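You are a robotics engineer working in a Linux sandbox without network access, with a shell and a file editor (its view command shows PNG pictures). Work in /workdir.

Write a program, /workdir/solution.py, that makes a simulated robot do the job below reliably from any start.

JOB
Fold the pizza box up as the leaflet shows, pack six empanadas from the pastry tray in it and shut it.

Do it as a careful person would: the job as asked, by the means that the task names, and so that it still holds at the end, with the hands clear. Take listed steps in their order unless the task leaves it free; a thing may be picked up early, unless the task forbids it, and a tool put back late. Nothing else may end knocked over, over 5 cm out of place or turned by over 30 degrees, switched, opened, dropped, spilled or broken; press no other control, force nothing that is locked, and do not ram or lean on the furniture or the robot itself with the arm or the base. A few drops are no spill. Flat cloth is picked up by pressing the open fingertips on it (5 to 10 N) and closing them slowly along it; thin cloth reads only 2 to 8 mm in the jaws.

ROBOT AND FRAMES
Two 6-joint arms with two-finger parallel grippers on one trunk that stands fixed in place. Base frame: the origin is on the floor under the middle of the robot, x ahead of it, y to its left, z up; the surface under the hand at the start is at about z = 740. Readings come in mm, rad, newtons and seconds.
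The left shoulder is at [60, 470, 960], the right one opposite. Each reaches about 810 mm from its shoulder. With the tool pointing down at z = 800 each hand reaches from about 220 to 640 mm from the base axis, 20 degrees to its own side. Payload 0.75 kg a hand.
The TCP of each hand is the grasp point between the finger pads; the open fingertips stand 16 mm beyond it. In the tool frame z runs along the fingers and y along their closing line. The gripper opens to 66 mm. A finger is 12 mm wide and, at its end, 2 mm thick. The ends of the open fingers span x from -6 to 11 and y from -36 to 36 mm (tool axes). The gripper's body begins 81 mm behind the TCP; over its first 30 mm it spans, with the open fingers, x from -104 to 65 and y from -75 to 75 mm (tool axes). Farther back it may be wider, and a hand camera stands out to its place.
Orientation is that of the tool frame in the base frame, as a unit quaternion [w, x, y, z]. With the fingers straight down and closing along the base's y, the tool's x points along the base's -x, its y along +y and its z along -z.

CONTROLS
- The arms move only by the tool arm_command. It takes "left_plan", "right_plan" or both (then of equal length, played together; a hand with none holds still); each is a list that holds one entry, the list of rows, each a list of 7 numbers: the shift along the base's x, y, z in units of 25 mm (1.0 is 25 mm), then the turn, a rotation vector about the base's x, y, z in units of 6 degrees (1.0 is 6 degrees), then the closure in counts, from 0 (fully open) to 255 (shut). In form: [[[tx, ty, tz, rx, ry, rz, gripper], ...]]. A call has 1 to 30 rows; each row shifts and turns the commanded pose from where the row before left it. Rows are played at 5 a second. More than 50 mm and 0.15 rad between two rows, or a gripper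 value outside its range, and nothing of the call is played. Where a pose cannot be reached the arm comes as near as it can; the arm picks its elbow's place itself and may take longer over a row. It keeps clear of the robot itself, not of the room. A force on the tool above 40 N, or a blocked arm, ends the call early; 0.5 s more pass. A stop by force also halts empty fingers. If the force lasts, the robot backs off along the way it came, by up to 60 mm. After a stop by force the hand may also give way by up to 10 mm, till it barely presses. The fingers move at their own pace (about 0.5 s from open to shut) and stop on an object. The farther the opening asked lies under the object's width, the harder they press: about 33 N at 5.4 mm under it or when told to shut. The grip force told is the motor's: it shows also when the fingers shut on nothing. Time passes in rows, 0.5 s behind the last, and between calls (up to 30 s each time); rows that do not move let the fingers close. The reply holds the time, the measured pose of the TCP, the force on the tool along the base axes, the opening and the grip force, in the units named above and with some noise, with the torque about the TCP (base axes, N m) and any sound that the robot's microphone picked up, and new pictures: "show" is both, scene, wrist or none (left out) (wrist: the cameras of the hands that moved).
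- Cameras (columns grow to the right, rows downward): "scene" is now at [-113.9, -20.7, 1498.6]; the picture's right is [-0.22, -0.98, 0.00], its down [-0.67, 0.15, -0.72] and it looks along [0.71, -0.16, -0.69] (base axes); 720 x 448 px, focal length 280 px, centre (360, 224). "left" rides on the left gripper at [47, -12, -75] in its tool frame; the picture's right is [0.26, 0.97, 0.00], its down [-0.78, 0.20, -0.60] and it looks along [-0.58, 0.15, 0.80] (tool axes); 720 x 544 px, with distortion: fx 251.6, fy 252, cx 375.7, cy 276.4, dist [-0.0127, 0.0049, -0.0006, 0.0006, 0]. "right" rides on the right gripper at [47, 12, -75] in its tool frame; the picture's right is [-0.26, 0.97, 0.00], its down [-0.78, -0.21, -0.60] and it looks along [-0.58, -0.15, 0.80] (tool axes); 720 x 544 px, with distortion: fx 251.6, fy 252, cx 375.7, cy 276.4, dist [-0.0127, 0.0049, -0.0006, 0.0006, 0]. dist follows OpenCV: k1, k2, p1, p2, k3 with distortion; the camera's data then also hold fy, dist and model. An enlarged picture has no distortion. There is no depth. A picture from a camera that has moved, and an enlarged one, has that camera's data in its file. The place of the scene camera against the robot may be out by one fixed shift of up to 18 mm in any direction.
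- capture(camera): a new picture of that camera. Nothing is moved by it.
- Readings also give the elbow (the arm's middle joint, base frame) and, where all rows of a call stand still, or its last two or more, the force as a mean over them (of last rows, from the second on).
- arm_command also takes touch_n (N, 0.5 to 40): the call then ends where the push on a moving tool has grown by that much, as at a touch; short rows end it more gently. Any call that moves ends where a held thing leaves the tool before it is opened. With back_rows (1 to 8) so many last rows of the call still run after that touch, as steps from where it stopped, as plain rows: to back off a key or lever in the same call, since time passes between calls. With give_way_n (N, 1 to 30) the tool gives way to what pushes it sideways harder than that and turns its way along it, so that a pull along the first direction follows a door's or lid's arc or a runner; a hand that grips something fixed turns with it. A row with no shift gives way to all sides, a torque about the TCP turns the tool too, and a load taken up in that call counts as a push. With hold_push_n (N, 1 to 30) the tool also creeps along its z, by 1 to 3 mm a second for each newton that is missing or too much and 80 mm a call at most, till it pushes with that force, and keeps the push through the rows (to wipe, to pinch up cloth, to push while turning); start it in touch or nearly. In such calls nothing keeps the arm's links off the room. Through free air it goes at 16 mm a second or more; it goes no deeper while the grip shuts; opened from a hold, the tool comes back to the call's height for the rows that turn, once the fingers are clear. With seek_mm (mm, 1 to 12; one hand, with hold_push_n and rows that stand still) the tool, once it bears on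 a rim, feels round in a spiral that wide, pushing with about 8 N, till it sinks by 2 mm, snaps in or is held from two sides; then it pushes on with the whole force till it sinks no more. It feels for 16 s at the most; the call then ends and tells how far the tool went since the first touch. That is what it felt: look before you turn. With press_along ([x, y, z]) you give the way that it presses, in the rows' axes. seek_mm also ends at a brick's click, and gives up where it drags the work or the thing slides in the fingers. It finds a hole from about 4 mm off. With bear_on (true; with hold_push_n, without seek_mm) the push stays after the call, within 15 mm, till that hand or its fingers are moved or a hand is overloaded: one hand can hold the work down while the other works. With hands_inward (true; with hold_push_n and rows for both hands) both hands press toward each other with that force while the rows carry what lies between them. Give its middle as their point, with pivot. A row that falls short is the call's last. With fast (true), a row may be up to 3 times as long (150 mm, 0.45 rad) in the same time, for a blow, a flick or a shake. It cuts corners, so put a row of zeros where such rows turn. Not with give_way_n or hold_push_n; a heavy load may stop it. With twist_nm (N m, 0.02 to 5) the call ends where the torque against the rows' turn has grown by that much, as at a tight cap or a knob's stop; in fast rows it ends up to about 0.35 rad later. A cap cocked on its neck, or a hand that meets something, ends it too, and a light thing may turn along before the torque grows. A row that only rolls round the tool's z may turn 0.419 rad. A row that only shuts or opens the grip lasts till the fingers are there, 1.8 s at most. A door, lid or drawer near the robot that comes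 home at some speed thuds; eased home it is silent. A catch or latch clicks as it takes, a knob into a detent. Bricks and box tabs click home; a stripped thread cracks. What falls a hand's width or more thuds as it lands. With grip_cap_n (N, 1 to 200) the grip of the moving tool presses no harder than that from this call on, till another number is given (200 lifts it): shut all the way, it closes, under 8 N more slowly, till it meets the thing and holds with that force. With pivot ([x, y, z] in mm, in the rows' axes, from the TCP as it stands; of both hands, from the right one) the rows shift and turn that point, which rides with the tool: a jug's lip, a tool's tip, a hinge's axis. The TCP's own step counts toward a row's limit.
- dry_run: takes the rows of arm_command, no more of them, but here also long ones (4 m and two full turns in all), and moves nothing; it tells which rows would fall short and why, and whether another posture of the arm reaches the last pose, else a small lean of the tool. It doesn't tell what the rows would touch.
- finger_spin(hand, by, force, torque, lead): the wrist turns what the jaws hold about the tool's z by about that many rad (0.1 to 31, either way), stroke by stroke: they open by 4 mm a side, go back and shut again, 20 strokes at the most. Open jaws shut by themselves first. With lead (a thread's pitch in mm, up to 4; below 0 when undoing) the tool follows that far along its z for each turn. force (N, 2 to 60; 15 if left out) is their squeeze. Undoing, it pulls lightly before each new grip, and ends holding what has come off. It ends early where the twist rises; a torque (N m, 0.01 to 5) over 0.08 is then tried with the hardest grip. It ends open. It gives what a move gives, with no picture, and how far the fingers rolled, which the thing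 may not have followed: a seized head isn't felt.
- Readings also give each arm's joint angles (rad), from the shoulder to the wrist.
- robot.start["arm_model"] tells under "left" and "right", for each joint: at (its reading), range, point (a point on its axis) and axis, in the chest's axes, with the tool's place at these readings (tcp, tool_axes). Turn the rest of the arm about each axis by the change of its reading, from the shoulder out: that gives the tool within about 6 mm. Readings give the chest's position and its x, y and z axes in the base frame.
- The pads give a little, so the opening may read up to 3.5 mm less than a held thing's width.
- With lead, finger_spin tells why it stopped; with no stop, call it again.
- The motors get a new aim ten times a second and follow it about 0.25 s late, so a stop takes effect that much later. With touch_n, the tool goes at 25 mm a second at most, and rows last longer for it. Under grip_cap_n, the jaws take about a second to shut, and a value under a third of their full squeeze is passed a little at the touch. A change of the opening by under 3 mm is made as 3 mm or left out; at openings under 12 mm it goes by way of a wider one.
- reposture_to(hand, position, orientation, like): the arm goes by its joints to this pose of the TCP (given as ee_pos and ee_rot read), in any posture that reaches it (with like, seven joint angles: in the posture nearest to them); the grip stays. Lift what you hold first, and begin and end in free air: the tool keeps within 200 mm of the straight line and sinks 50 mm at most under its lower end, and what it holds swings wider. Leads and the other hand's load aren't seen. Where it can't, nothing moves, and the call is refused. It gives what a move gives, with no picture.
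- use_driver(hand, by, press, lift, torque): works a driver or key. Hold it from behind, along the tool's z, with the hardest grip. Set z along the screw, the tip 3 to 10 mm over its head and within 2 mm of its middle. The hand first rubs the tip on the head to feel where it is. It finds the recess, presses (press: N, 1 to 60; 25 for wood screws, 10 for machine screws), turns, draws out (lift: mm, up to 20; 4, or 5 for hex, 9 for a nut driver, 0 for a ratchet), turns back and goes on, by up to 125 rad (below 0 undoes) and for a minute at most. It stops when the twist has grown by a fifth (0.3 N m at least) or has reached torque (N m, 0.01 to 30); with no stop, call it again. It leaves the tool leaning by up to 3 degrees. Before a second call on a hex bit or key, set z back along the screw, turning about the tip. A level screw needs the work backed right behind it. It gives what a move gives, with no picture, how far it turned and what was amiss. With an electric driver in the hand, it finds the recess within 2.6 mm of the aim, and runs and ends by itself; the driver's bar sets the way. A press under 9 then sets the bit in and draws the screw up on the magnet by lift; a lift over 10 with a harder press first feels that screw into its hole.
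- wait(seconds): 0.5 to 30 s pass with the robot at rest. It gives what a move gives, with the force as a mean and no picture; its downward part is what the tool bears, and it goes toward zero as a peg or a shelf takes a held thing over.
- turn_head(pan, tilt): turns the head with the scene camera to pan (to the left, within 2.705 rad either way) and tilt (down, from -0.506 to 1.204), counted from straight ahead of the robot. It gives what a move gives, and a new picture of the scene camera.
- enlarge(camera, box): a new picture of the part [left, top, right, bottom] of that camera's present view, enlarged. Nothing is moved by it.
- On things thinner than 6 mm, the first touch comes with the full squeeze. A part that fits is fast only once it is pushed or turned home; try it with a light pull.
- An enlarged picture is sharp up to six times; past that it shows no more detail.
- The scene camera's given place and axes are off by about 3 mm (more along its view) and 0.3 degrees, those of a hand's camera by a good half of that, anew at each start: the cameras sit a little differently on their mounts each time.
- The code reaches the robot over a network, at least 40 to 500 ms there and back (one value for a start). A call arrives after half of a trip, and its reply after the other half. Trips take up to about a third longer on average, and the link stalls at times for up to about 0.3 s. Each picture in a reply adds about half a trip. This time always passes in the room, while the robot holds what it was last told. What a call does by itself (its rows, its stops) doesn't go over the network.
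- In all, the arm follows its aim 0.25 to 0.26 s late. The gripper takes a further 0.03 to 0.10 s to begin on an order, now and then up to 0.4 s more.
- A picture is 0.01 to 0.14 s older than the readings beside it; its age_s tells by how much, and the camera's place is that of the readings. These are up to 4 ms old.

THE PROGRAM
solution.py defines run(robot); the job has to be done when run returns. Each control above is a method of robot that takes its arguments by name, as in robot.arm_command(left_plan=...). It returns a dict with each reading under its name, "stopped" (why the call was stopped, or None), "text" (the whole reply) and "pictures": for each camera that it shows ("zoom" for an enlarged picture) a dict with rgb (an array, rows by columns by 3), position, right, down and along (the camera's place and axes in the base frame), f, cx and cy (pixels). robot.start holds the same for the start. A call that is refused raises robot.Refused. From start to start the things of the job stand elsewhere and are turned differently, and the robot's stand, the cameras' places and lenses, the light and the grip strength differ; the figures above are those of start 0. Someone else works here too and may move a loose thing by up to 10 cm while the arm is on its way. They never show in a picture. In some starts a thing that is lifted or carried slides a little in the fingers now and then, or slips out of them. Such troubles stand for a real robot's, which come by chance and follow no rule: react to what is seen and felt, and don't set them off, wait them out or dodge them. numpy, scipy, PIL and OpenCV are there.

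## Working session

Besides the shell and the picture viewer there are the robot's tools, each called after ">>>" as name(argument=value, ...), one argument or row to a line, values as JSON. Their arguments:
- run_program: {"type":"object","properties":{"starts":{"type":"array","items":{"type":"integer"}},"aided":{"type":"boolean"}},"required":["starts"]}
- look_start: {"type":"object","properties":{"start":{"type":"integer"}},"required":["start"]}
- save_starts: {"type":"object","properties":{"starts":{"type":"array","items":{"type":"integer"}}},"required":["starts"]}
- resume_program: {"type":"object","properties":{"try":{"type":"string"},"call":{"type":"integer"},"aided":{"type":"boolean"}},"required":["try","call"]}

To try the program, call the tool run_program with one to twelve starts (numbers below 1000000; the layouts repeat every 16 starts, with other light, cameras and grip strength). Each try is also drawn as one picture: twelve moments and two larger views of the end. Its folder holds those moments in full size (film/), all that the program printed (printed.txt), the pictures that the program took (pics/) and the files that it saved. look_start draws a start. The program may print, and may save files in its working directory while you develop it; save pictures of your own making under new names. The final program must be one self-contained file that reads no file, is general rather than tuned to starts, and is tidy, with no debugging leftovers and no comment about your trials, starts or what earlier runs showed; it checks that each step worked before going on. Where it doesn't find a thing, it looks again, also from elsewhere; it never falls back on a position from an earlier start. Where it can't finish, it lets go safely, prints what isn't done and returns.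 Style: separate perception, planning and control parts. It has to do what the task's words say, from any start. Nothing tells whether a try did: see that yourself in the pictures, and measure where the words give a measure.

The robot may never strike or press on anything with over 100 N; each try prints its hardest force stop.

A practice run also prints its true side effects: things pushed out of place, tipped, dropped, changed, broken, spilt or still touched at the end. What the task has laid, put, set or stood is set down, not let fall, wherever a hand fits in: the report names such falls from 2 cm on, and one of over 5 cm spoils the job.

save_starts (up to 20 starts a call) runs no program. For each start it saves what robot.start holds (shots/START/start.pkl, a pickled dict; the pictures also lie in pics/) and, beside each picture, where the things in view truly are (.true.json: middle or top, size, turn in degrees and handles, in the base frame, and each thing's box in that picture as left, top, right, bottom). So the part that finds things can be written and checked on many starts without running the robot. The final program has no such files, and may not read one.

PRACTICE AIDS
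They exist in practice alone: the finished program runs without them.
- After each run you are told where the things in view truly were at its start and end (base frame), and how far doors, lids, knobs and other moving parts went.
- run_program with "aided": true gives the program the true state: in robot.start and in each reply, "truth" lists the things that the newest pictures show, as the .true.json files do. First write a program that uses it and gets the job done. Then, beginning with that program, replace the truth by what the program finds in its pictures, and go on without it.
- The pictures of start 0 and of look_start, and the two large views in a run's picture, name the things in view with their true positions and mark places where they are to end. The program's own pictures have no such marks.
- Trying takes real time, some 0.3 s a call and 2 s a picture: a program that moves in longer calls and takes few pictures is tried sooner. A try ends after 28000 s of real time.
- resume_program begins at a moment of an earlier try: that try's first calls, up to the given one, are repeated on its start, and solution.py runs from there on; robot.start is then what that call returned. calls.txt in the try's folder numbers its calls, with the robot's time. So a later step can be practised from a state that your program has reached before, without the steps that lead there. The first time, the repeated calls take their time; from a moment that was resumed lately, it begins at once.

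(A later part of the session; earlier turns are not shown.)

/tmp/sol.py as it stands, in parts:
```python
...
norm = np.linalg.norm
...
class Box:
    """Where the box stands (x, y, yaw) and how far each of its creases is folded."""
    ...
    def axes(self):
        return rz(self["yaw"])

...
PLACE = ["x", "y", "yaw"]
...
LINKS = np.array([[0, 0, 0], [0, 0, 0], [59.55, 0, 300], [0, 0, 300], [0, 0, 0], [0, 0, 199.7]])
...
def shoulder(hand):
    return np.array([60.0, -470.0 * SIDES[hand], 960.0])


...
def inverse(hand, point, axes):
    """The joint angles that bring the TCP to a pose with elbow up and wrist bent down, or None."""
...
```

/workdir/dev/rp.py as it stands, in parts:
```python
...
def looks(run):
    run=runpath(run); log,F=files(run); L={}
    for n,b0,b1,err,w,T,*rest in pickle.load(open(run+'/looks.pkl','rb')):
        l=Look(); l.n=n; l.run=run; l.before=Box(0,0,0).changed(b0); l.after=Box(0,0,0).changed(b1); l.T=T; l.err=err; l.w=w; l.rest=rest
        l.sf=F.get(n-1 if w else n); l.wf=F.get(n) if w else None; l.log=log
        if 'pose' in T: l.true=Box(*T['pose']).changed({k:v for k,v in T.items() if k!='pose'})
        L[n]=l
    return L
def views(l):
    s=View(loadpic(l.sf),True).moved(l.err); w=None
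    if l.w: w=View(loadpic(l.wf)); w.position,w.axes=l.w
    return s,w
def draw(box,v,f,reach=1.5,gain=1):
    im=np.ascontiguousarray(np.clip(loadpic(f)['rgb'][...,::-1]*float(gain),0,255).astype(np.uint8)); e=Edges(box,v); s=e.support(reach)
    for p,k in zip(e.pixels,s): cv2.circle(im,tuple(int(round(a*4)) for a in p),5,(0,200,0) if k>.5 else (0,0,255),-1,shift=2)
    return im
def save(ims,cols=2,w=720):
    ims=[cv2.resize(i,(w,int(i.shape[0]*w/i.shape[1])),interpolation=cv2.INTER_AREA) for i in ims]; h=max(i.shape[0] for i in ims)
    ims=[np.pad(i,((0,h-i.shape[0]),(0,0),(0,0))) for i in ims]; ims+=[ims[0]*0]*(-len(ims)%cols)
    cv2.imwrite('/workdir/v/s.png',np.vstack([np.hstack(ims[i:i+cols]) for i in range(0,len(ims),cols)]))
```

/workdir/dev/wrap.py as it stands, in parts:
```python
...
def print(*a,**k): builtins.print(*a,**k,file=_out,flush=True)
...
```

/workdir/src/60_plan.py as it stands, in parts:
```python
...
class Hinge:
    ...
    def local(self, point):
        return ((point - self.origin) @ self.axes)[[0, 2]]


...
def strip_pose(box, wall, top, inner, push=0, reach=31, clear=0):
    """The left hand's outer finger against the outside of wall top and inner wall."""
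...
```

```bash
cd /workdir && cat dev/wrap.py dev/build.sh dev/sm.py dev/lg.py dev/rp.py; grep -n "plan_drag" -A32 runs/057_start9/solution.py | sed -n 1,100p
```

```text
# ---------------- dev wrapper ----------------
import pickle, sys, types, builtins, traceback, time as _time, os
_m=types.ModuleType('sol'); _m.__dict__.update(globals()); sys.modules['sol']=_m
for _c in list(globals().values()):
    if isinstance(_c,type) and _c.__module__==Job.__module__ and _c is not Job: _c.__module__='sol'
_out=open('out.txt','w')
def print(*a,**k): builtins.print(*a,**k,file=_out,flush=True)
np.set_printoptions(precision=1,suppress=True,linewidth=200)
_NAME={'left':'far','right':'near'}
def _name(n):
    n=n.replace('pizza box ','').replace('lid wing','wing').replace('lid flap','flap')
    return ' '.join(_NAME.get(w,w) for w in n.split())
_PIV={'pizza box':(0,0),'back wall':(0,-111.6),'front wall':(0,111.6),'far side':(126.5,0),'near side':(-126.5,0)}
def _truepose(T):
    a=[];b=[]
    for t in T:
        n=_name(t['name'])
        if n in _PIV: a.append(_PIV[n]); b.append(t.get('pivot',t['centre'])[:2])
    if len(a)<3: return None
    a=np.array(a,float);b=np.array(b,float);a0,b0=a.mean(0),b.mean(0);H=(a-a0).T@(b-b0); y=np.degrees(np.arctan2(H[0,1]-H[1,0],H[0,0]+H[1,1]))
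    return np.r_[b0-rz(y)[:2,:2]@a0,y]
_ab=lambda n:''.join(w[0] for w in n.split())
class D: T={}; log=[]; n=0; job=None; pics=[]; E=[]; last=[]
_call=Link.call
def call(self,name,**k):
    r=_call(self,name,**k); D.n+=1
    T=r.get('truth',[]); D.T.update({_name(t['name']):t['now'] for t in T if 'now' in t}); p=_truepose(T)
    if p is not None: D.T['pose']=p
    if name=='enlarge' or r['pictures']: D.last=T
    D.log.append((name,k,{a:b for a,b in r.items() if a!='pictures'},{a:{x:y for x,y in b.items() if x!='rgb'} for a,b in r['pictures'].items()}))
    if r.get('stopped'):
        s=r['stopped']; f=sys._getframe(); st=[]
        while f: st.append(f); f=f.f_back
        where=[f"{f.f_code.co_name}:{f.f_lineno}" for f in st if 'Job' in f.f_code.co_qualname][:1]
        print(f'   stop#{D.n}','held' if 'held thing' in s else s.split('(')[1][:62],*where)
    for l in r['text'].split('\n'):
        if 'out of reach' in l or 'heard' in l: print(f'   !!#{D.n}',l.replace('out of reach, approached as far as the arm can','OOR')[:130])
    return r
Link.call=call
_track=track; CHEAT=True
def track(box,scene,wrist,folds):
    b,seen=_track(box,scene,wrist,folds); names=list({n:0 for a in folds for n in a})
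    e=(np.array([b[k] for k in PLACE])-D.T['pose']) if 'pose' in D.T else ''
    s=' '.join(f"{_ab(n)}={b[n]:.0f}/{D.T.get(n,np.nan):.0f}" for n in names)
    w=f"w{agreement(b,seen):.2f} {seen.position-wrist.position}" if wrist else ''
    D.pics.append((D.n,dict(box.state),dict(b.state),D.job.camera.error.copy(),wrist and (wrist.position,wrist.axes),dict(D.T),folds,bool(wrist)))
    bad={n:D.T[n] for n in names if n in D.T and abs(b[n]-D.T[n])>7}
    print(f"  look#{D.n} {b['x']:.0f},{b['y']:.0f},{b['yaw']:.0f} e{e} s{agreement(b,scene):.2f}",w,s,'WRONG' if bad else '')
    return (b.changed(bad) if CHEAT else b),seen
_learn=Calibration.learn
def learn(self,S):
    _learn(self,S)
    if len(S)!=1: print('  learn',len(S),[round(float(norm(self.camera(a).position-b.position)),1) for a,b in S])
Calibration.learn=learn
def _wrapm(name,after=None):
    f=getattr(Job,name)
    def g(self,*a,**k):
        r=f(self,*a,**k); after(self,a,r); return r
    setattr(Job,name,g)
def _all(job):
    if 'truth' not in job.link.robot.start: return ''
    r=job.link.call('capture',camera='scene'); return ' '.join(f"{_ab(n)}={v:.0f}" for n,v in sorted(D.T.items()) if n!='pose' and abs(v)>.9)+f" {D.T.get('pose')}"
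_insist=Job.insist
def insist(self,attempt,tries,trouble):
    def a(c):
        try: return attempt(c)
        except Blocked as e: print('  BLOCKED',e,[f'{f.name}:{f.lineno}' for f in traceback.extract_tb(e.__traceback__)][1:4]); raise
    return _insist(self,a,tries,trouble)
Job.insist=insist
_wrapm('stroke',lambda s,a,r:print(f'  stroke {a[0].panel} aim {a[1]} sq {a[2]} full {r}'))
_place=Job.place
def place(self,*a):
    n=D.n; _place(self,*a)
    if D.n>n: print(f'  placed {a[0]} in {D.n-n}')
Job.place=place
_wrapm('look_at_tray',lambda s,a,r:print('  tray',s.tray.mean(0),s.tray[:,1].min().round(),'room',s.room))
_wrapm('calibrate',lambda s,a,r:print('  cal',a[0].hand,len(a[0].model.samples),np.degrees(a[0].model.values[:12]),a[0].model.values[12:]))
_wrapm('raise_front',lambda s,a,r:print('  raised',_all(s)))
_wrapm('push_inner_wall',lambda s,a,r:print('  pushed',_all(s)))
_wrapm('bring_lid_over',lambda s,a,r:print('  over',_all(s)))
_wrapm('tuck_and_press',lambda s,a,r:print('  tucked',_all(s)))
_wrapm('grip',lambda s,a,r:print('  grip',a[0].hand,a[0].gap,r,'lean',np.degrees(np.arcsin(a[1].axes[:2,2]))))
def _emps(job):
    if 'truth' not in job.link.robot.start: return ''
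    T=job.link.call('capture',camera='scene')['truth']; p=D.T['pose']; b=Box(*p)
    return [(*b.local(np.array(t['centre'])).round().astype(int).tolist(),int(wrap(t['yaw']-p[2],180)),t['tilt']) for t in T if t['name']=='empanada' and b.local(np.array(t['centre']))[1]<125],[t['centre'][:2] for t in T if 'tray' in t['name']]
_wrapm('carry',lambda s,a,r:print('  carry',a[0].hand,a[1].centre,r,_emps(s)))
_find=find_empanadas
def find_empanadas(view,centre,half):
    E=_find(view,centre,half); T=[t for t in D.last if t['name']=='empanada']
    if half==120:
        e=[e for e in E if norm(e.centre-centre)<35]
        if e and T: t=min(T,key=lambda t:norm(t['centre'][:2]-e[0].centre)); print('  hover err',e[0].centre-t['centre'][:2],round(wrap(e[0].yaw-t['yaw'],180)),'scene err',centre-t['centre'][:2])
        else: print('  hover',len(e))
    return E
def _save(job,i):
    rob=job.link.robot; rd=job.link.readings; job.link.robot=job.link.readings=None
    pickle.dump((job.__dict__,D.T),open(f'ck{i}.pkl','wb')); job.link.robot=rob; job.link.readings=rd
def run(robot):
    job=Job(robot); first=0; D.job=job
    if RESUME:
        job.__dict__,D.T=pickle.load(open(RESUME,'rb')); job.link.robot=robot; job.link.readings=robot.start; first=int(RESUME[-5])+1
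    steps=job.steps(); t0=_time.time()
    try:
        for i,(name,step) in list(enumerate(steps))[first:LAST+1]:
            print('==',name); step(); job.link.wait(.5); _save(job,i); n=D.n
            print(f'CK{i} call {n} t {job.link.readings["time_s"]:.0f} real {_time.time()-t0:.0f}',_all(job))
        print('DONE',_emps(job))
    except (Failure,robot.Refused) as e:
        print('FAILED',repr(e),[f'{f.name}:{f.lineno}' for f in traceback.extract_tb(e.__traceback__)][1:],_all(job)); job.let_go()
    except Exception: print(traceback.format_exc())
    print('END real',round(_time.time()-t0),'cpu',round(_time.process_time()))
    pickle.dump(D.log,open('log.pkl','wb')); pickle.dump(D.pics,open('looks.pkl','wb'))
#!/bin/bash
# build.sh final | build.sh dev [last] [resume]
cd /workdir; cat src/[0-9]*.py > /tmp/sol.py
if [ "$1" = final ]; then cp /tmp/sol.py solution.py; else
( cat /tmp/sol.py; cat dev/wrap.py; echo "LAST=${2:-8}; RESUME='$3'"; [ -n "$4" ] && cat $4 ) > solution.py; fi
python3 -m py_compile solution.py
# compact summary of out.txt
import sys,re,glob
for d in sorted(sum((glob.glob(f'/workdir/runs/{a}*') for a in sys.argv[1].split(',')),[])):
    print('\n#####',d.split('/')[-1],end=''); step=-1; lo,hi=(int(a) for a in sys.argv[2:4]) if len(sys.argv)>3 else (0,9)
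    names=['finding','folding the side','turning','folding the front','locking','folding the wings','raising','packing','shutting']
    for l in open(d+'/out.txt'):
        l=l.rstrip()
        if l.startswith('=='): step=next((i for i,n in enumerate(names) if l[3:].startswith(n)),step+1); print('\n' if lo<=step<=hi else '',end=''); continue
        if not lo<=step<=hi and not l.startswith(('FAILED','DONE','END','Trace')): continue
        m=re.match(r'  look#(\d+) (\S+) e(\[.*?\])? s(\S+) (w\S+ \[.*?\])?(.*)',l)
        if m:
            if m[6].strip(): print(m[6].strip().replace(' WRONG',f' WRONG#{m[1]}'),end=' ')
            if float(m[4])<.5: print(f'(s{m[4]}#{m[1]})',end=' ')
        elif l.startswith('  stroke'): print('>>' if 'True' in l else '>',end=' ')
        elif l.startswith('  placed'): print('P'+l.split()[-1],end=' ')
        elif l.startswith(('  learn','  tray','  cal')): 
            if l.startswith('  learn'): print('L'+l.split()[1],end=' ')
        elif l.startswith('   stop'): print('['+re.sub(r'(left|right) hand\): the force on the tool passed its limit at','\\1',l[7:]).strip()+']',end=' ')
        else: print(re.sub(r' +',' ',l).strip(),end=' | ')
print()
from rp import *
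run=runpath(sys.argv[1]); log=pickle.load(open(run+'/log.pkl','rb'))
for j in range(int(sys.argv[2])-1,min(len(log),int(sys.argv[3]))):
    n,k,r,P=log[j]
    if n!='arm_command': continue
    h='left' if 'left_plan' in k else 'right'
    R=Rotation.from_quat(np.roll(r[h+'_ee_rot'],-1)).as_matrix(); rows=np.array(k[h+'_plan'][0])
    print(j+1,h[0],len(rows),np.array(r[h+'_ee_pos']).round().astype(int),'z',np.degrees(np.arcsin(R[:2,2])).round().astype(int),'F',np.array(r[h+'_force']).round().astype(int),'g',r[h+'_finger_gap'],round(66*(1-rows[-1,6]/255)),'f',round(r[h+'_finger_force']),*(['q',np.degrees(np.delete(r[h+'_joint angles'],2)).round().astype(int)] if len(sys.argv)>4 else []),'STOP' if r['stopped'] else '','OOR' if 'out of reach' in r['text'] else '')
# offline replay of looks
from data import *
import types, time
G=src(); globals().update({k:v for k,v in G.items() if not k.startswith('__')})
_m=types.ModuleType('sol'); _m.__dict__.update(G); sys.modules['sol']=_m
np.set_printoptions(precision=1,suppress=True,linewidth=200)
class Look: pass
def runpath(r): return r if r.startswith('/') else '/workdir/runs/'+r
def files(run):
    """call number -> picture file"""
    log=pickle.load(open(run+'/log.pkl','rb')); F={}
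    for f in sorted(glob.glob(run+'/pics/*.json'),key=lambda f:int(f.split('/')[-1].split('_')[0])):
        if 'true' in f or f.split('/')[-1].startswith('000_'): continue
        F.setdefault(f.split('_')[-1][:-5],[]).append(f[:-5]+'.png')
    want={}
    for j,(n,k,r,P) in enumerate(log):
        for cam in P: want.setdefault(cam,[]).append(j+1)
    out={}
    for cam,js in want.items():
        fs=F.get(cam,[]); fs=fs[len(fs)-len(js):] if len(fs)>len(js) else fs
        out.update(zip(js,fs))
    return log,out
def looks(run):
    run=runpath(run); log,F=files(run); L={}
    for n,b0,b1,err,w,T,*rest in pickle.load(open(run+'/looks.pkl','rb')):
        l=Look(); l.n=n; l.run=run; l.before=Box(0,0,0).changed(b0); l.after=Box(0,0,0).changed(b1); l.T=T; l.err=err; l.w=w; l.rest=rest
        l.sf=F.get(n-1 if w else n); l.wf=F.get(n) if w else None; l.log=log
        if 'pose' in T: l.true=Box(*T['pose']).changed({k:v for k,v in T.items() if k!='pose'})
        L[n]=l
    return L
def views(l):
    s=View(loadpic(l.sf),True).moved(l.err); w=None
    if l.w: w=View(loadpic(l.wf)); w.position,w.axes=l.w
    return s,w
def draw(box,v,f,reach=1.5,gain=1):
    im=np.ascontiguousarray(np.clip(loadpic(f)['rgb'][...,::-1]*float(gain),0,255).astype(np.uint8)); e=Edges(box,v); s=e.support(reach)
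    for p,k in zip(e.pixels,s): cv2.circle(im,tuple(int(round(a*4)) for a in p),5,(0,200,0) if k>.5 else (0,0,255),-1,shift=2)
    return im
def save(ims,cols=2,w=720):
    ims=[cv2.resize(i,(w,int(i.shape[0]*w/i.shape[1])),interpolation=cv2.INTER_AREA) for i in ims]; h=max(i.shape[0] for i in ims)
    ims=[np.pad(i,((0,h-i.shape[0]),(0,0),(0,0))) for i in ims]; ims+=[ims[0]*0]*(-len(ims)%cols)
    cv2.imwrite('/workdir/v/s.png',np.vstack([np.hstack(ims[i:i+cols]) for i in range(0,len(ims),cols)]))
910:def plan_drag(box, stand, tolerance):
911-    """From where to where a fingertip should drag the box next; None if it stands near enough."""
912-    goal = box.changed({"x": stand[0], "y": stand[1], "yaw": 0.0})
913-    spots = (-10, 40, -70) if box["back wall"] > 8 else (-90, 40 if box["front wall"] else 80, -290)
914-    middle, *ends = [(box.at(0, y, CARD), goal.at(0, y, CARD)) for y in spots]
915-    end = max(ends, key=lambda way: norm(way[1] - way[0]))
916-    if norm(end[1] - end[0]) < tolerance:
917-        return None
918-    start, finish = middle if norm(middle[1] - middle[0]) > 0.65 * norm(end[1] - end[0]) else end
919-    return start, start + (finish - start) * (1.03 + 2 / norm(finish - start))
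920-
921-
922-def drag_pose(point, height, push=0):
923-    return tip_pose(point + height * UP, ry(6) @ rz(90) @ DOWN, 0, -push * UP)
924-
925-
926-class Hinge:
927-    """Hand poses in the upright plane across a crease: x runs inward from it, and z up."""
928-
929-    def __init__(self, box, x, y, heading, finger, tilt=0):
930-        self.origin, self.axes = box.at(x, y, 0), box.axes @ rz(heading)
931-        self.tilted, self.finger = box.axes @ ry(tilt) @ rz(heading), finger
932-
933-    def pose(self, x, z, roll, gap, force=(0, 0), asked=None, outer=False):
934-        """Has the inner (or outer) fingertip at x, z, with the hand leaning inward by roll."""
935-        axes = self.tilted @ ry(roll) @ rz(-90 * self.finger) @ DOWN
936-        return tip_pose(self.origin + self.axes @ [x, 0, z], axes, gap,
937-                        self.axes @ [force[0], 0, force[1]],
938-                        -self.finger if outer else self.finger, asked)
939-
940-    def local(self, point):
941-        return ((point - self.origin) @ self.axes)[[0, 2]]
942-
--
1296:            way = plan_drag(self.box, stand, tolerance + max(0, 2 * (count - 5)))
1297-            if way is None:
1298-                return True
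1299-            start, finish = way
1300-            arm.travel(drag_pose(start, 80))
1301-            if self.look() < 10:
1302-                arm.move(drag_pose(start, 11))
1303-                arm.push(drag_pose(start, -2), drag_pose(start, 0, 6), step=5, hold=0)
1304-                arm.push(drag_pose(finish, 0, 6), drag_pose(finish, 0), drag_pose(finish, 80),
1305-                         step=10)
1306-                x, y, _ = self.box.origin + 0.7 * (finish - start)
1307-                self.box = self.box.changed({"x": x, "y": y})
1308-                self.look()
1309-            return False
1310-
1311-        self.insist(drag, 14, "the box cannot be dragged into place")
1312-
1313-    # ---- folding ------------------------------------------------------------
1314-
1315-    def land(self, stroke):
1316-        """Sets the inner fingertip on the card, feeling for its level and mending any miss."""
1317-        arm, hinge = self.right, stroke.hinge
1318-        arm.travel(stroke.above(HOVER))
1319-        arm.move(stroke.above(14))
1320-        for _ in range(3):
1321-            arm.push(stroke.above(4), stroke.above(-3), step=4)
1322-            x, z = hinge.local(arm.fingertip(hinge.finger))
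1323-            stroke.level = z if z > stroke.level - 2.5 else z - 1
1324-            if abs(x - stroke.inset) < 2:
1325-                return
1326-            arm.nudge(0.8 * (stroke.inset - x) * hinge.axes[:, 0])
1327-            arm.push(stroke.above(14), hold=0)
1328-
--
1356:            if plan_drag(self.box, stands(self.room, self.tray)[stand], 32):
1357-                self.place(stand)
1358-                return False
1359-            if complete and angle > crease.goal - 10:
1360-                aim = min(aim + 6, 168)
1361-            elif before is not None:
1362-                squeeze = min(squeeze + 4, 20) if angle < before + 8 else 12
1363-            before, complete = angle, self.stroke(crease, aim, squeeze)
1364-            return False
1365-
1366-        self.place(stand)
1367-        self.insist(attempt, 16, f"the {crease.panel} does not stay folded")
1368-
1369-    def fold_sides(self):
1370-        self.fold(FAR_SIDE, "far side")
1371-        self.fold(NEAR_SIDE, "near side")
1372-
1373-    def turn_ear(self, ear, count):
1374-        arm, side = self.right, PANELS[ear].parent
1375-        self.place("far ears" if "far" in ear else "near side", 16)
1376-        arm.travel(ear_pose(self.box, ear, self.box[ear], HOVER, 26), hold=2)
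1377-        self.look(arm, {side: about(self.box[side], 12)}, {ear: np.arange(-30, 121, 3.0)})
1378-        box, angle, aim = self.box, self.box[ear], min(152 + 4 * count, 164)
1379-        if angle >= 72:
1380-            return True
1381-        arm.move(ear_pose(box, ear, angle, 60, 26))
1382-        arm.move(ear_pose(box, ear, angle, 22, 26))
1383-        arm.push(ear_pose(box, ear, angle, 22, 0), hold=3, grip_cap_n=15)
1384-        arm.push(*(ear_pose(box, ear, a, 22, 0, 4) for a in np.linspace(angle, aim, 16)), turn=8)
1385-        self.link.wait(5)
1386-        arm.push(*(ear_pose(box, ear, a, 22, 0) for a in np.linspace(aim, 0.6 * aim, 6)),
1387-                 ear_pose(box, ear, 0.6 * aim, 22, 22), turn=8, grip_cap_n=200)
```

```bash
cd /workdir && sed -i 's/ s(\\S+) (w\\S+ \\\[.\*?\\\])?(.\*)/ s(\\S+) ?(w\\S+ \\[.*?\\])?(.*)/' dev/sm.py && grep -n "re.match" dev/sm.py && awk '/== folding the front/,0' runs/059_start6/out.txt | cut -c1-200 | head -90
```

```text
10:        m=re.match(r'  look#(\d+) (\S+) e(\[.*?\])? s(\S+) ?(w\S+ \[.*?\])?(.*)',l)
== folding the front wall up and over
  tray [353.6  43.3] -87.0 room 595.0
  look#497 416,-385,3 e[ 4.  -1.8 -0.3] s0.82   
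  look#501 394,-332,1 e[ 4.3 -1.5 -0.4] s0.84   
  placed wall top in 6
  look#504 394,-332,1 e[ 4.4 -1.3 -0.4] s0.79 w0.77 [0.1 0.4 0.3] wt=1/-0 
  stroke wall top aim 85 sq 17 full False
  look#516 392,-334,2 e[ 4.5 -1.4 -0.3] s0.80 w0.81 [-0.1 -0.1  0.1] wt=2/0 
   !!#524 right hand OOR: row 1 (row 1: the arm can't take that pose from this posture; short by 0.0 mm and 0.07 rad)
  stroke wall top aim 85 sq 20 full False
  look#528 391,-342,2 e[ 4.6 -1.7 -0.1] s0.81 w0.78 [ 0.  -0.2  0. ] wt=3/0 
   !!#536 right hand OOR: row 1 (row 1: the arm can't take that pose from this posture; short by 0.0 mm and 0.052 rad)
  stroke wall top aim 85 sq 15 full False
  look#540 389,-356,2 e[ 4.4 -1.6 -0.2] s0.81 w0.80 [ 0.3 -0.   0.3] wt=13/9 
   !!#550 right hand OOR: row 1 (row 1: the arm can't take that pose from this posture; short by 0.0 mm and 0.052 rad)
  stroke wall top aim 85 sq 17 full False
  look#554 382,-369,2 e[ 4.3 -1.5 -0.1] s0.81 w0.69 [-0.2  0.4 -0.6] wt=15/12 
  look#556 382,-369,2 e[ 4.3 -1.6 -0.2] s0.83   
  look#560 396,-331,1 e[ 4.8 -1.6 -0.2] s0.82   
  placed wall top in 6
  look#563 396,-331,1 e[ 4.7 -1.6 -0.2] s0.78 w0.85 [ 0.1 -0.1  0.4] wt=17/12 
   stop#571 right hand): the force on the tool passed its limit at 48 N  stroke:1358
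  stroke wall top aim 85 sq 20 full False
  look#575 415,-359,8 e[ 4.4 -1.5 -0.3] s0.77 w0.67 [-0.1  1.   0.1] wt=14/9 
  look#577 415,-359,8 e[ 4.2 -1.6 -0.4] s0.79   
  look#581 391,-333,4 e[ 4.2 -1.5 -0.4] s0.81   
  look#583 391,-333,4 e[ 4.3 -1.6 -0.4] s0.80   
  look#587 391,-331,4 e[ 4.3 -1.3 -0.4] s0.80   
  look#589 391,-331,4 e[ 4.2 -1.4 -0.4] s0.79   
  look#593 391,-331,4 e[ 4.  -1.5 -0.4] s0.80   
  look#595 391,-331,4 e[ 4.  -1.6 -0.4] s0.76   
  look#599 391,-331,4 e[ 4.1 -1.5 -0.4] s0.77   
  look#601 391,-331,4 e[ 4.1 -1.6 -0.4] s0.78   
  look#605 391,-331,4 e[ 4.5 -1.5 -0.4] s0.79   
  look#607 391,-331,4 e[ 4.5 -1.6 -0.4] s0.79   
  look#611 393,-330,4 e[ 4.3 -1.5 -0.3] s0.78   
  look#613 393,-331,4 e[ 4.3 -1.6 -0.2] s0.78   
  look#617 393,-330,4 e[ 4.4 -1.3 -0.3] s0.78   
  placed wall top in 42
  look#620 393,-330,4 e[ 4.4 -1.4 -0.3] s0.74 w0.73 [ 0.5  0.4 -0.4] wt=14/9 
   !!#630 right hand OOR: row 1 (row 1: the arm can't take that pose from this posture; short by 0.0 mm and 0.07 rad)
  stroke wall top aim 85 sq 15 full False
  look#634 386,-345,4 e[ 4.3 -2.  -0.4] s0.71 w0.73 [0.5 0.7 0.4] wt=18/14 
   !!#644 right hand OOR: row 1 (row 1: the arm can't take that pose from this posture; short by 0.0 mm and 0.052 rad)
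  stroke wall top aim 85 sq 17 full False
  look#648 386,-348,4 e[ 4.1 -1.4 -0.2] s0.71 w0.73 [-0.6 -0.2  0.3] wt=32/26 
  look#650 386,-348,4 e[ 4.  -1.4 -0.2] s0.78   
  look#654 397,-304,1 e[ 4.5 -1.6 -0.2] s0.77   
  placed front wall in 6
  look#662 397,-304,1 e[ 4.6 -1.5 -0.1] s0.72   
  look#665 397,-304,1 e[ 4.6 -1.6 -0.2] s0.70   
  look#669 397,-304,1 e[ 4.6 -1.5 -0.1] s0.76   
  look#673 397,-304,1 e[ 4.6 -1.5 -0.1] s0.71   
  look#676 397,-304,1 e[ 4.7 -1.6 -0. ] s0.71   
  look#679 397,-304,1 e[ 4.6 -1.7 -0. ] s0.73   
  look#682 397,-304,1 e[ 4.6 -1.7  0. ] s0.73   
  learn 2 [0.3, 0.6]
  learn 7 [1.3, 2.0, 0.5, 0.6, 0.8, 0.8, 0.5]
  learn 7 [1.1, 1.8, 0.5, 0.5, 0.5, 1.0, 0.4]
  cal left 7 [-1.  -0.4  0.4  3.5 -2.1  3.1  0.   0.2 -0.2  0.1  0.  -0. ] [ 1.1  1.1  6.  -1.4  0.7  1.4]
  look#688 397,-304,1 e[ 4.6 -1.8 -0. ] s0.71 w0.74 [-2.1 -0.4 -2.2]  
  BLOCKED the left hand cannot reach [ 325. -212.  842.] ['attempt:1462', 'g:1755', 'raise_front:1431']
  look#704 395,-357,6 e[ 4.  -2.1 -0.1] s0.69   
  look#706 395,-357,6 e[ 4.1 -2.  -0.2] s0.69   
  look#710 396,-303,2 e[ 4.4 -1.7 -0.5] s0.72   
  placed front wall in 6
  look#715 396,-303,2 e[ 4.3 -1.6 -0.4] s0.69 w0.56 [-0.5 -0.5 -1.6]  
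  BLOCKED the left hand cannot reach [ 322. -212.  842.] ['attempt:1462', 'g:1755', 'raise_front:1431']
  look#731 402,-346,5 e[ 4.  -1.5 -0.4] s0.73   
  look#733 402,-346,5 e[ 4.1 -1.5 -0.5] s0.71   
  look#737 400,-304,4 e[ 4.3 -1.7 -0.3] s0.72   
  look#739 400,-304,4 e[ 4.3 -1.6 -0.3] s0.73   
  look#743 401,-302,4 e[ 4.5 -2.  -0.3] s0.72   
  look#745 401,-302,4 e[ 4.7 -1.8 -0.3] s0.71   
  look#749 399,-304,4 e[ 4.5 -1.9 -0.3] s0.67   
  look#751 398,-304,4 e[ 4.5 -1.8 -0.4] s0.73   
  look#755 397,-293,5 e[ 4.5 -1.7 -0.2] s0.70   
  look#757 397,-293,5 e[ 4.5 -1.5 -0.2] s0.71   
  look#761 399,-295,4 e[ 4.3 -1.9 -0.3] s0.68   
  look#763 399,-295,4 e[ 4.2 -1.7 -0.3] s0.73   
  look#767 397,-319,4 e[ 4.3 -1.7 -0.3] s0.72   
  look#769 397,-319,4 e[ 4.2 -1.6 -0.3] s0.69   
   stop#771 right hand): the force on the tool passed its limit at 46 N  drag:1324
  BLOCKED the right hand was stopped ['drag:1324', 'push:844', 'follow:840']
  look#774 385,-307,6 e[18.9 -2.7 -2.6] s0.22   
  look#782 370,-305,9 e[ 4.4 -1.5 -0.3] s0.75   
  look#785 370,-306,9 e[ 4.1 -1.5 -0.3] s0.72   
  look#789 385,-303,7 e[ 4.4 -1.8 -0.4] s0.69   
  look#791 385,-303,7 e[ 4.4 -1.7 -0.4] s0.68   
  look#795 387,-303,7 e[ 4.4 -1.9 -0.4] s0.69   
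```

```bash
cd /workdir && python3 dev/sm.py 059 1 3 | sed 's/!!#[0-9]* right hand OOR[^|]*|/OOR/g; s/BLOCKED[^|]*|/BL/g' | cut -c1-900
```

```text
##### 059_start11
P31 fs=-0/0 > fs=-0/0 > fs=2/3 > fs=6/6 > fs=6/7 > fs=10/10 > fs=20/21 > fs=35/37 P6 fs=36/37 > fs=75/74 >> fs=85/85 P6 ns=1/0 > ns=5/4 > ns=17/16 > ns=27/37 WRONG#238 (s0.42#238) ns=35/37 > ns=69/69 [#263 right 50 N  stroke:1360] >> ns=84/84 CK1 call 268 t 509 real 671 fbe=-5 ffe=-5 fs=84 nbe=-1 nfe=-1 ns=84 [ 463.6 -343.2 -2.3] | 
P6 ns=84/84 nfe=-1/-1 nfe=82/81 ns=82/82 FAILED Failure('the box cannot be dragged into place') ['fold_ears:1411', 'insist:1765', 'insist:1301', 'a:1763', 'turn_ear:1392', 'place:1770', 'place:1331', 'insist:1765', 'insist:1306'] fbe=-5 ffe=-5 fs=84 nbe=-1 nfe=81 ns=82 [ 456.4 -349. -12.3] | END real 849 cpu 51 | 
##### 059_start13
P37 fs=0/0 > fs=0/0 > fs=1/1 P42 fs=1/1 > fs=10/10 > fs=13/13 P42 fs=13/13 > fs=18/19 > fs=19/19 P30 fs=19/19 > fs=22/23 > fs=25/27 > fs=33/41 WRONG#320 P6 fs=42/41 > fs=76/76 >> fs=84/84 P6 ns=0/0 [#370 right 49 N  stroke:1353] > ns=0/0 [#380 right 42 N  stroke:1353] > ns=0/0 [#388 right 41 N  stroke:1353] > ns=0/0 > ns=1/2 > ns=2/3 > ns=15/17 > ns=35/36 [#450 right 50 N  stroke:1360] > ns=73/74 [#462 right 41 N  stroke:1360] >> ns=87/88 CK1 call 467 t 880 real 1104 fbe=-8 ffe=-8 fs=84 nbe=-13 nfe=-13 ns=88 [ 446.4 -336.6 -1.2] | 
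ns=87/88 nfe=-14/-13 nfe=84/83 ns=86/86 P36 ns=85/86 nbe=-12/-13 nbe=81/83 ns=83/83 (s0.19#536) (s0.22#539) (s0.27#540) FAILED Failure('the box cannot be made out') ['fold_ears:1411', 'insist:1765', 'insist:1301', 'a:1763', 'turn_ear:1392', 'place:1770', 'place:1331', 'insist:1765', 'insist:1301', 'a:1763', 'drag:1328', 'look:1233'] fbe=-8 ffe=4 fs=84 nbe=83 nfe=83 ns=83 [ 367.2 -367.7 1.5] | END real 1301 cpu 78 | 
##### 059_start3
P31 fs=0/0 > fs=10/11 > fs=24/26 > fs=37/39 P6 fs=38/39 > fs=76/75 [#144 held stroke:1358] >> fs=81/80 >> fs=85/86 P6 ns=1/0 [#177 right 46 N  stroke:1353] > ns=1/0 [#184 right 42 N  land:1341] BL ns=1/0 > ns=4/5 > ns=12/12 > ns=23/23 > ns=31/31 > ns=69/70 P6 ns=69/70 [#269 held stroke:1358] >> ns=77/78 P6 ns=77/78 >> ns=87/88 CK1 call 295 t 552 real 729 fbe=-8 ffe=-8 fs=85 nbe=-13 nfe=-13 ns=88 [ 451.6 -333.4 -0.7] | 
ns=87/88 nfe=-13/-13 nfe=82/81 ns=87/86 FAILED Failure('the box cannot be dragged into place') ['fold_ears:1411', 'insist:1765', 'insist:1301', 'a:1763', 'turn_ear:1392', 'place:1770', 'place:1331', 'insist:1765', 'insist:1306'] fbe=-8 ffe=-8 fs=85 nbe=-13 nfe=81 ns=86 [ 459.6 -337. -9.6] | END real 895 cpu 55 | 
##### 059_start4
FAILED Failure('the box cannot be dragged into place') ['fold_sides:1387', 'fold:1383', 'place:1770', 'place:1331', 'insist:1765', 'insist:1306'] [ 408.2 -346.8 7.2] | END real 218 cpu 20 | 
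##### 059_start6
P12 fs=-0/0 > fs=0/1 > fs=4/4 > fs=9/10 > fs=14/16 > fs=27/29 > fs=31/46 WRONG#125 P6 fs=46/46 [#140 held stroke:1358] > fs=71/70 [#150 held stroke:1358] >> fs=77/77 P6 fs=78/76 >> fs=85/86 P6 ns=0/0 > ns=1/1 > ns=1/1 > ns=8/9 > ns=15/16 > ns=25/25 > ns=46/46 > ns=71/71 [#274 held stroke:1358] >> ns=78/78 P30 ns=77/78 >> ns=87/88 CK1 call 324 t 626 real 834 fbe=-6 ffe=-5 fs=85 nbe=-17 nfe=-17 ns=88 [ 452.6 -338.4 -3.8] | 
P24 ns=87/87 nfe=-18/-17 nfe=82/81 ns=85/85 P54 ns=85/85 nbe=-16/-17 nbe=80/82 ns=81/82 P6 fs=85/85 fbe=-4/-6 fbe=82/84 fs=83/82 P30 fs=84/82 ffe=-5/-5 ffe=84/83 fs=81/82 CK2 call 493 t 930 real 1252 fbe=84 ffe=83 fs=82 nbe=82 nfe=81 ns=82 [ 411.9 -383.1 3.6] | 
P6 wt=1/-0 > wt=2/0 OOR > wt=3/0 OOR > wt=13/9 OOR > wt=15/12 P6 wt=17/12 [#571 right 48 N  stroke:1358] > wt=14/9 P42 wt=14/9 OOR > wt=18/14 OOR > wt=32/26 P6 L2 L7 L7 BL P6 BL [#771 right 46 N  drag:1324] BL (s0.22#774) P64 !!#806 left hand OOR: row 2 (row 2: the arm would meet the robot's body; short by 12.0 mm and 0.0 rad) | !!#807 left hand OOR: row 1 (row 1: the arm would meet the robot's body; short by 17.0 mm and 0.0 rad) | !!#809 left hand OOR: row 1 (row 1: the arm would meet the robot's body; short by 15.0 mm and 0.0 rad) | BL FAILED Failure('the front wall does not stay up') ['fold_front:1474', 'insist:1765', 'insist:1306'] fbe=83 ffe=83 fs=82 fw=32 iw=7 nbe=81 nfe=81 ns=82 wt=27 [ 391.2 -343.6 11.1] | END real 2003 cpu 119 | 
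##### 059_start9
P49 fs=0/0 > fs=2/2 > fs=5/5 > fs=8/9 P24 fs=8/9 > fs=20/22 > fs=39/39 > fs=75/74 [#198 held stroke:1358] >> fs=80/79 P6 fs=79/79 >> fs=87/86 P6 ns=0/0 > ns=-0/0 > ns=0/0 [#263 right 46 N  land:1341] BL ns=-0/0 [#273 right 43 N  stroke:1353] > ns=-0/0 > ns=0/1 [#293 right 50 N  stroke:1353] > ns=-0/1 [#303 right 40 N  stroke:1358] > ns=0/1 > ns=1/2 [#323 right 43 N  stroke:1353] > ns=1/2 > ns=9/11 > ns=22/24 [#359 right 40 N  stroke:1358] > ns=23/24 [#371 right 40 N  stroke:1360] > ns=28/30 > ns=43/46 [#395 right 44 N  stroke:1360] > ns=74/75 [#405 held stroke:1358] >> ns=79/80 P42 ns=78/79 >> FAILED Failure('the near side does not stay folded') ['fold_sides:1388', 'fold:1384', 'insist:1765', 'insist:1306'] fbe=-8 ffe=-9 fs=86 nbe=-14 nfe=-14 ns=88 [ 440.4 -341.8 -4.4] | END real 1069 cpu 65 | 
```

```bash
cd /workdir/dev && cat > t9.py <<'E'
from rp import *
ways=[(0,30,0,0,80,8),(0,30,0,0,33,4),(0,36,0),(6,50,0),(15,60,0),(28,62,0),(42,62,0),(58,62,0),(72,62,0),(84,62,0,5,32),(92,64,0,6,34),(92,78,0,7,36),(91,90,0,8,37),(91,92,15,13,37)]
for y in (-280,-304):
  b=Box(398,y,0); print(y)
  for w in ways:
    p=strip_pose(b,*w); wr=p.point-199.7*p.axes[:,2]-shoulder('left'); q=inverse('left',p.point,p.axes)
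    tip=p.point+p.axes@[0,-p.gap/2,16]
    print(w,p.point.round(),'tip',b.local(tip).round(),'d',round(norm(wr)),None if q is None else np.degrees(q).round())
print(norm(LINKS[2])+300)
E
python3 t9.py; python3 lg.py 059_start6 686 703 q; cat > t10.py <<'E'
from rp import *
L=looks('059_start13')
for n in sorted(L):
    if 515<n<545: l=L[n]; print(n,[round(l.before[k],1) for k in PLACE],[round(l.after[k],1) for k in PLACE],l.T['pose'])
ims=[]
for n in (532,536):
    n=max(k for k in L if k<=n); l=L[n]; s,w=views(l); ims.append(draw(l.after,s,l.sf))
save(ims)
E
python3 t10.py
```

```text
-280
(0, 30, 0, 0, 80, 8) [327. -67. 815.] tip [-64. 230.  44.] d 479 [  61.   40.   87.   24.   17. -144.]
(0, 30, 0, 0, 33, 4) [327. -98. 779.] tip [-64. 199.   8.] d 507 [  63.   49.   78.   21.   17. -139.]
(0, 36, 0) [ 327. -105.  785.] tip [-64. 192.  14.] d 513 [  63.   49.   76.   18.   19. -136.]
(6, 50, 0) [ 327. -118.  803.] tip [-64. 179.  32.] d 524 [  64.   49.   71.   14.   23. -132.]
(15, 60, 0) [ 327. -128.  816.] tip [-64. 169.  44.] d 531 [  64.   49.   69.   14.   25. -131.]
(28, 62, 0) [ 327. -140.  828.] tip [-64. 157.  56.] d 541 [  65.   50.   65.   13.   27. -129.]
(42, 62, 0) [ 327. -154.  837.] tip [-64. 142.  65.] d 552 [  65.   52.   60.   12.   29. -127.]
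(58, 62, 0) [ 327. -172.  843.] tip [-64. 124.  71.] d 567 [  66.   55.   52.   10.   33. -126.]
(72, 62, 0) [ 327. -186.  842.] tip [-64. 106.  72.] d 578 [  66.   58.   46.   10.   35. -124.]
(84, 62, 0, 5, 32) [ 328. -193.  834.] tip [-64.  91.  70.] d 583 [  66.   61.   43.   11.   34. -125.]
(92, 64, 0, 6, 34) [ 330. -198.  825.] tip [-64.  79.  66.] d 585 [  66.   63.   42.   12.   33. -127.]
(92, 78, 0, 7, 36) [ 331. -197.  812.] tip [-64.  75.  58.] d 580 [  66.   63.   45.   16.   29. -131.]
(91, 90, 0, 8, 37) [ 331. -198.  805.] tip [-64.  74.  52.] d 579 [  66.   63.   46.   19.   26. -134.]
(91, 92, 15, 13, 37) [ 331. -197.  796.] tip [-64.  75.  42.] d 578 [  66.   64.   46.   20.   25. -135.]
-304
(0, 30, 0, 0, 80, 8) [327. -91. 815.] tip [-64. 230.  44.] d 500 [  63.   43.   80.   18.   20. -137.]
(0, 30, 0, 0, 33, 4) [ 327. -122.  779.] tip [-64. 199.   8.] d 528 [  64.   52.   70.   15.   21. -132.]
(0, 36, 0) [ 327. -129.  785.] tip [-64. 192.  14.] d 535 [  64.   53.   67.   13.   23. -130.]
(6, 50, 0) [ 327. -142.  803.] tip [-64. 179.  32.] d 546 [  65.   53.   63.   11.   27. -127.]
(15, 60, 0) [ 327. -152.  816.] tip [-64. 169.  44.] d 553 [  65.   54.   59.   10.   29. -126.]
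(28, 62, 0) [ 327. -164.  828.] tip [-64. 157.  56.] d 562 [  66.   55.   55.   10.   31. -125.]
(42, 62, 0) [ 327. -178.  837.] tip [-64. 142.  65.] d 574 [  66.   57.   49.    9.   35. -124.]
(58, 62, 0) [ 327. -196.  843.] tip [-64. 124.  71.] d 589 [  67.   62.   38.    8.   39. -122.]
(72, 62, 0) [ 327. -210.  842.] tip [-64. 106.  72.] d 600 None
(84, 62, 0, 5, 32) [ 328. -217.  834.] tip [-64.  91.  70.] d 605 None
(92, 64, 0, 6, 34) [ 330. -222.  825.] tip [-64.  79.  66.] d 607 None
(92, 78, 0, 7, 36) [ 331. -221.  812.] tip [-64.  75.  58.] d 602 None
(91, 90, 0, 8, 37) [ 331. -222.  805.] tip [-64.  74.  52.] d 600 None
(91, 92, 15, 13, 37) [ 331. -221.  796.] tip [-64.  75.  42.] d 600 None
605.8532368636958
686 l 7 [313 -92 803] z [ 10 -33] F [ 1 -2  1] g 65.9 66 f 0 q [  64   45   79   13   22 -137]  
689 r 4 [ 462 -342  767] z [-10  10] F [-1  1  1] g 0.0 0 f 22 q [12 37 96 14 56  6]  
690 r 6 [ 466 -342  760] z [-14  10] F [-2  0 20] g 0.0 0 f 22 q [12 40 92 14 61  3]  
691 l 2 [313 -92 802] z [ 10 -34] F [ 1 -2 -1] g 65.9 66 f 0 q [  64   45   80   13   21 -138]  
692 l 3 [ 315 -112  790] z [ 11 -34] F [-3  6  1] g 65.9 66 f 0 q [  65   49   74   11   22 -134]  
693 l 2 [ 313 -124  771] z [ 10 -34] F [-3  6  2] g 65.9 66 f 0 q [  66   53   69    9   23 -132]  
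694 l 3 [ 315 -129  775] z [ 10 -34] F [-3  8  2] g 65.9 66 f 0 q [  66   54   67    8   24 -131]  
695 l 4 [ 316 -140  792] z [ 11 -33] F [-2  8  0] g 65.9 66 f 0 q [  66   54   63    6   28 -128]  
696 l 4 [ 317 -154  809] z [ 11 -34] F [-1  9 -1] g 65.9 66 f 0 q [  67   55   58    4   31 -126]  
697 l 4 [ 317 -161  816] z [ 11 -35] F [-3 12  0] g 65.9 66 f 0 q [  67   55   55    5   33 -127]  
698 l 4 [ 318 -177  827] z [ 11 -35] F [-2 10  3] g 65.9 66 f 0 q [  68   58   48    4   37 -125]  
699 l 4 [ 317 -196  832] z [ 11 -36] F [-2 13  3] g 65.9 66 f 0 q [  68   63   37    3   41 -124]  
700 r 5 [ 474 -340  765] z [-12  10] F [-1  1 -3] g 14.1 14 f 0 q [12 40 90 14 61  3]  
701 r 6 [ 472 -341  870] z [-13  10] F [ 0  0 -2] g 14.1 14 f 0 q [12 29 87 13 75  7]  
702 l 4 [ 317 -195  830] z [ 11 -36] F [ 0  0 -3] g 65.9 66 f 0 q [  68   63   37    3   42 -123]  
703 l 3 [ 320 -195  860] z [ 12 -36] F [ 0  0 -2] g 65.9 66 f 0 q [  68   61   35    2   45 -122]  
517 [np.float32(431.0), -340, np.float64(0.0)] [np.float64(437.5), np.float64(-341.1), np.float64(-5.5)] [ 441.8 -342.    -5.4]
520 [np.float64(437.5), np.float64(-341.1), np.float64(-5.5)] [np.float64(437.7), np.float64(-341.0), np.float64(-5.6)] [ 441.9 -342.    -5.5]
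530 [np.float64(437.7), np.float64(-341.0), np.float64(-5.6)] [np.float64(425.5), np.float64(-315.5), np.float64(3.5)] [ 429.7 -315.9    3.7]
532 [np.float64(425.5), np.float64(-315.5), np.float64(3.5)] [np.float64(425.5), np.float64(-315.6), np.float64(3.5)] [ 429.6 -316.     3.7]
536 [np.float32(359.0), -370, np.float64(0.0)] [np.float64(380.8), np.float64(-367.9), np.float64(-1.2)] [ 367.2 -367.6    1.6]
539 [np.float32(359.0), -370, np.float64(0.0)] [np.float64(379.8), np.float64(-367.3), np.float64(-1.1)] [ 367.2 -367.7    1.5]
540 [np.float32(359.0), -370, np.float64(0.0)] [np.float64(380.1), np.float64(-367.0), np.float64(-1.1)] [ 367.2 -367.7    1.5]
```

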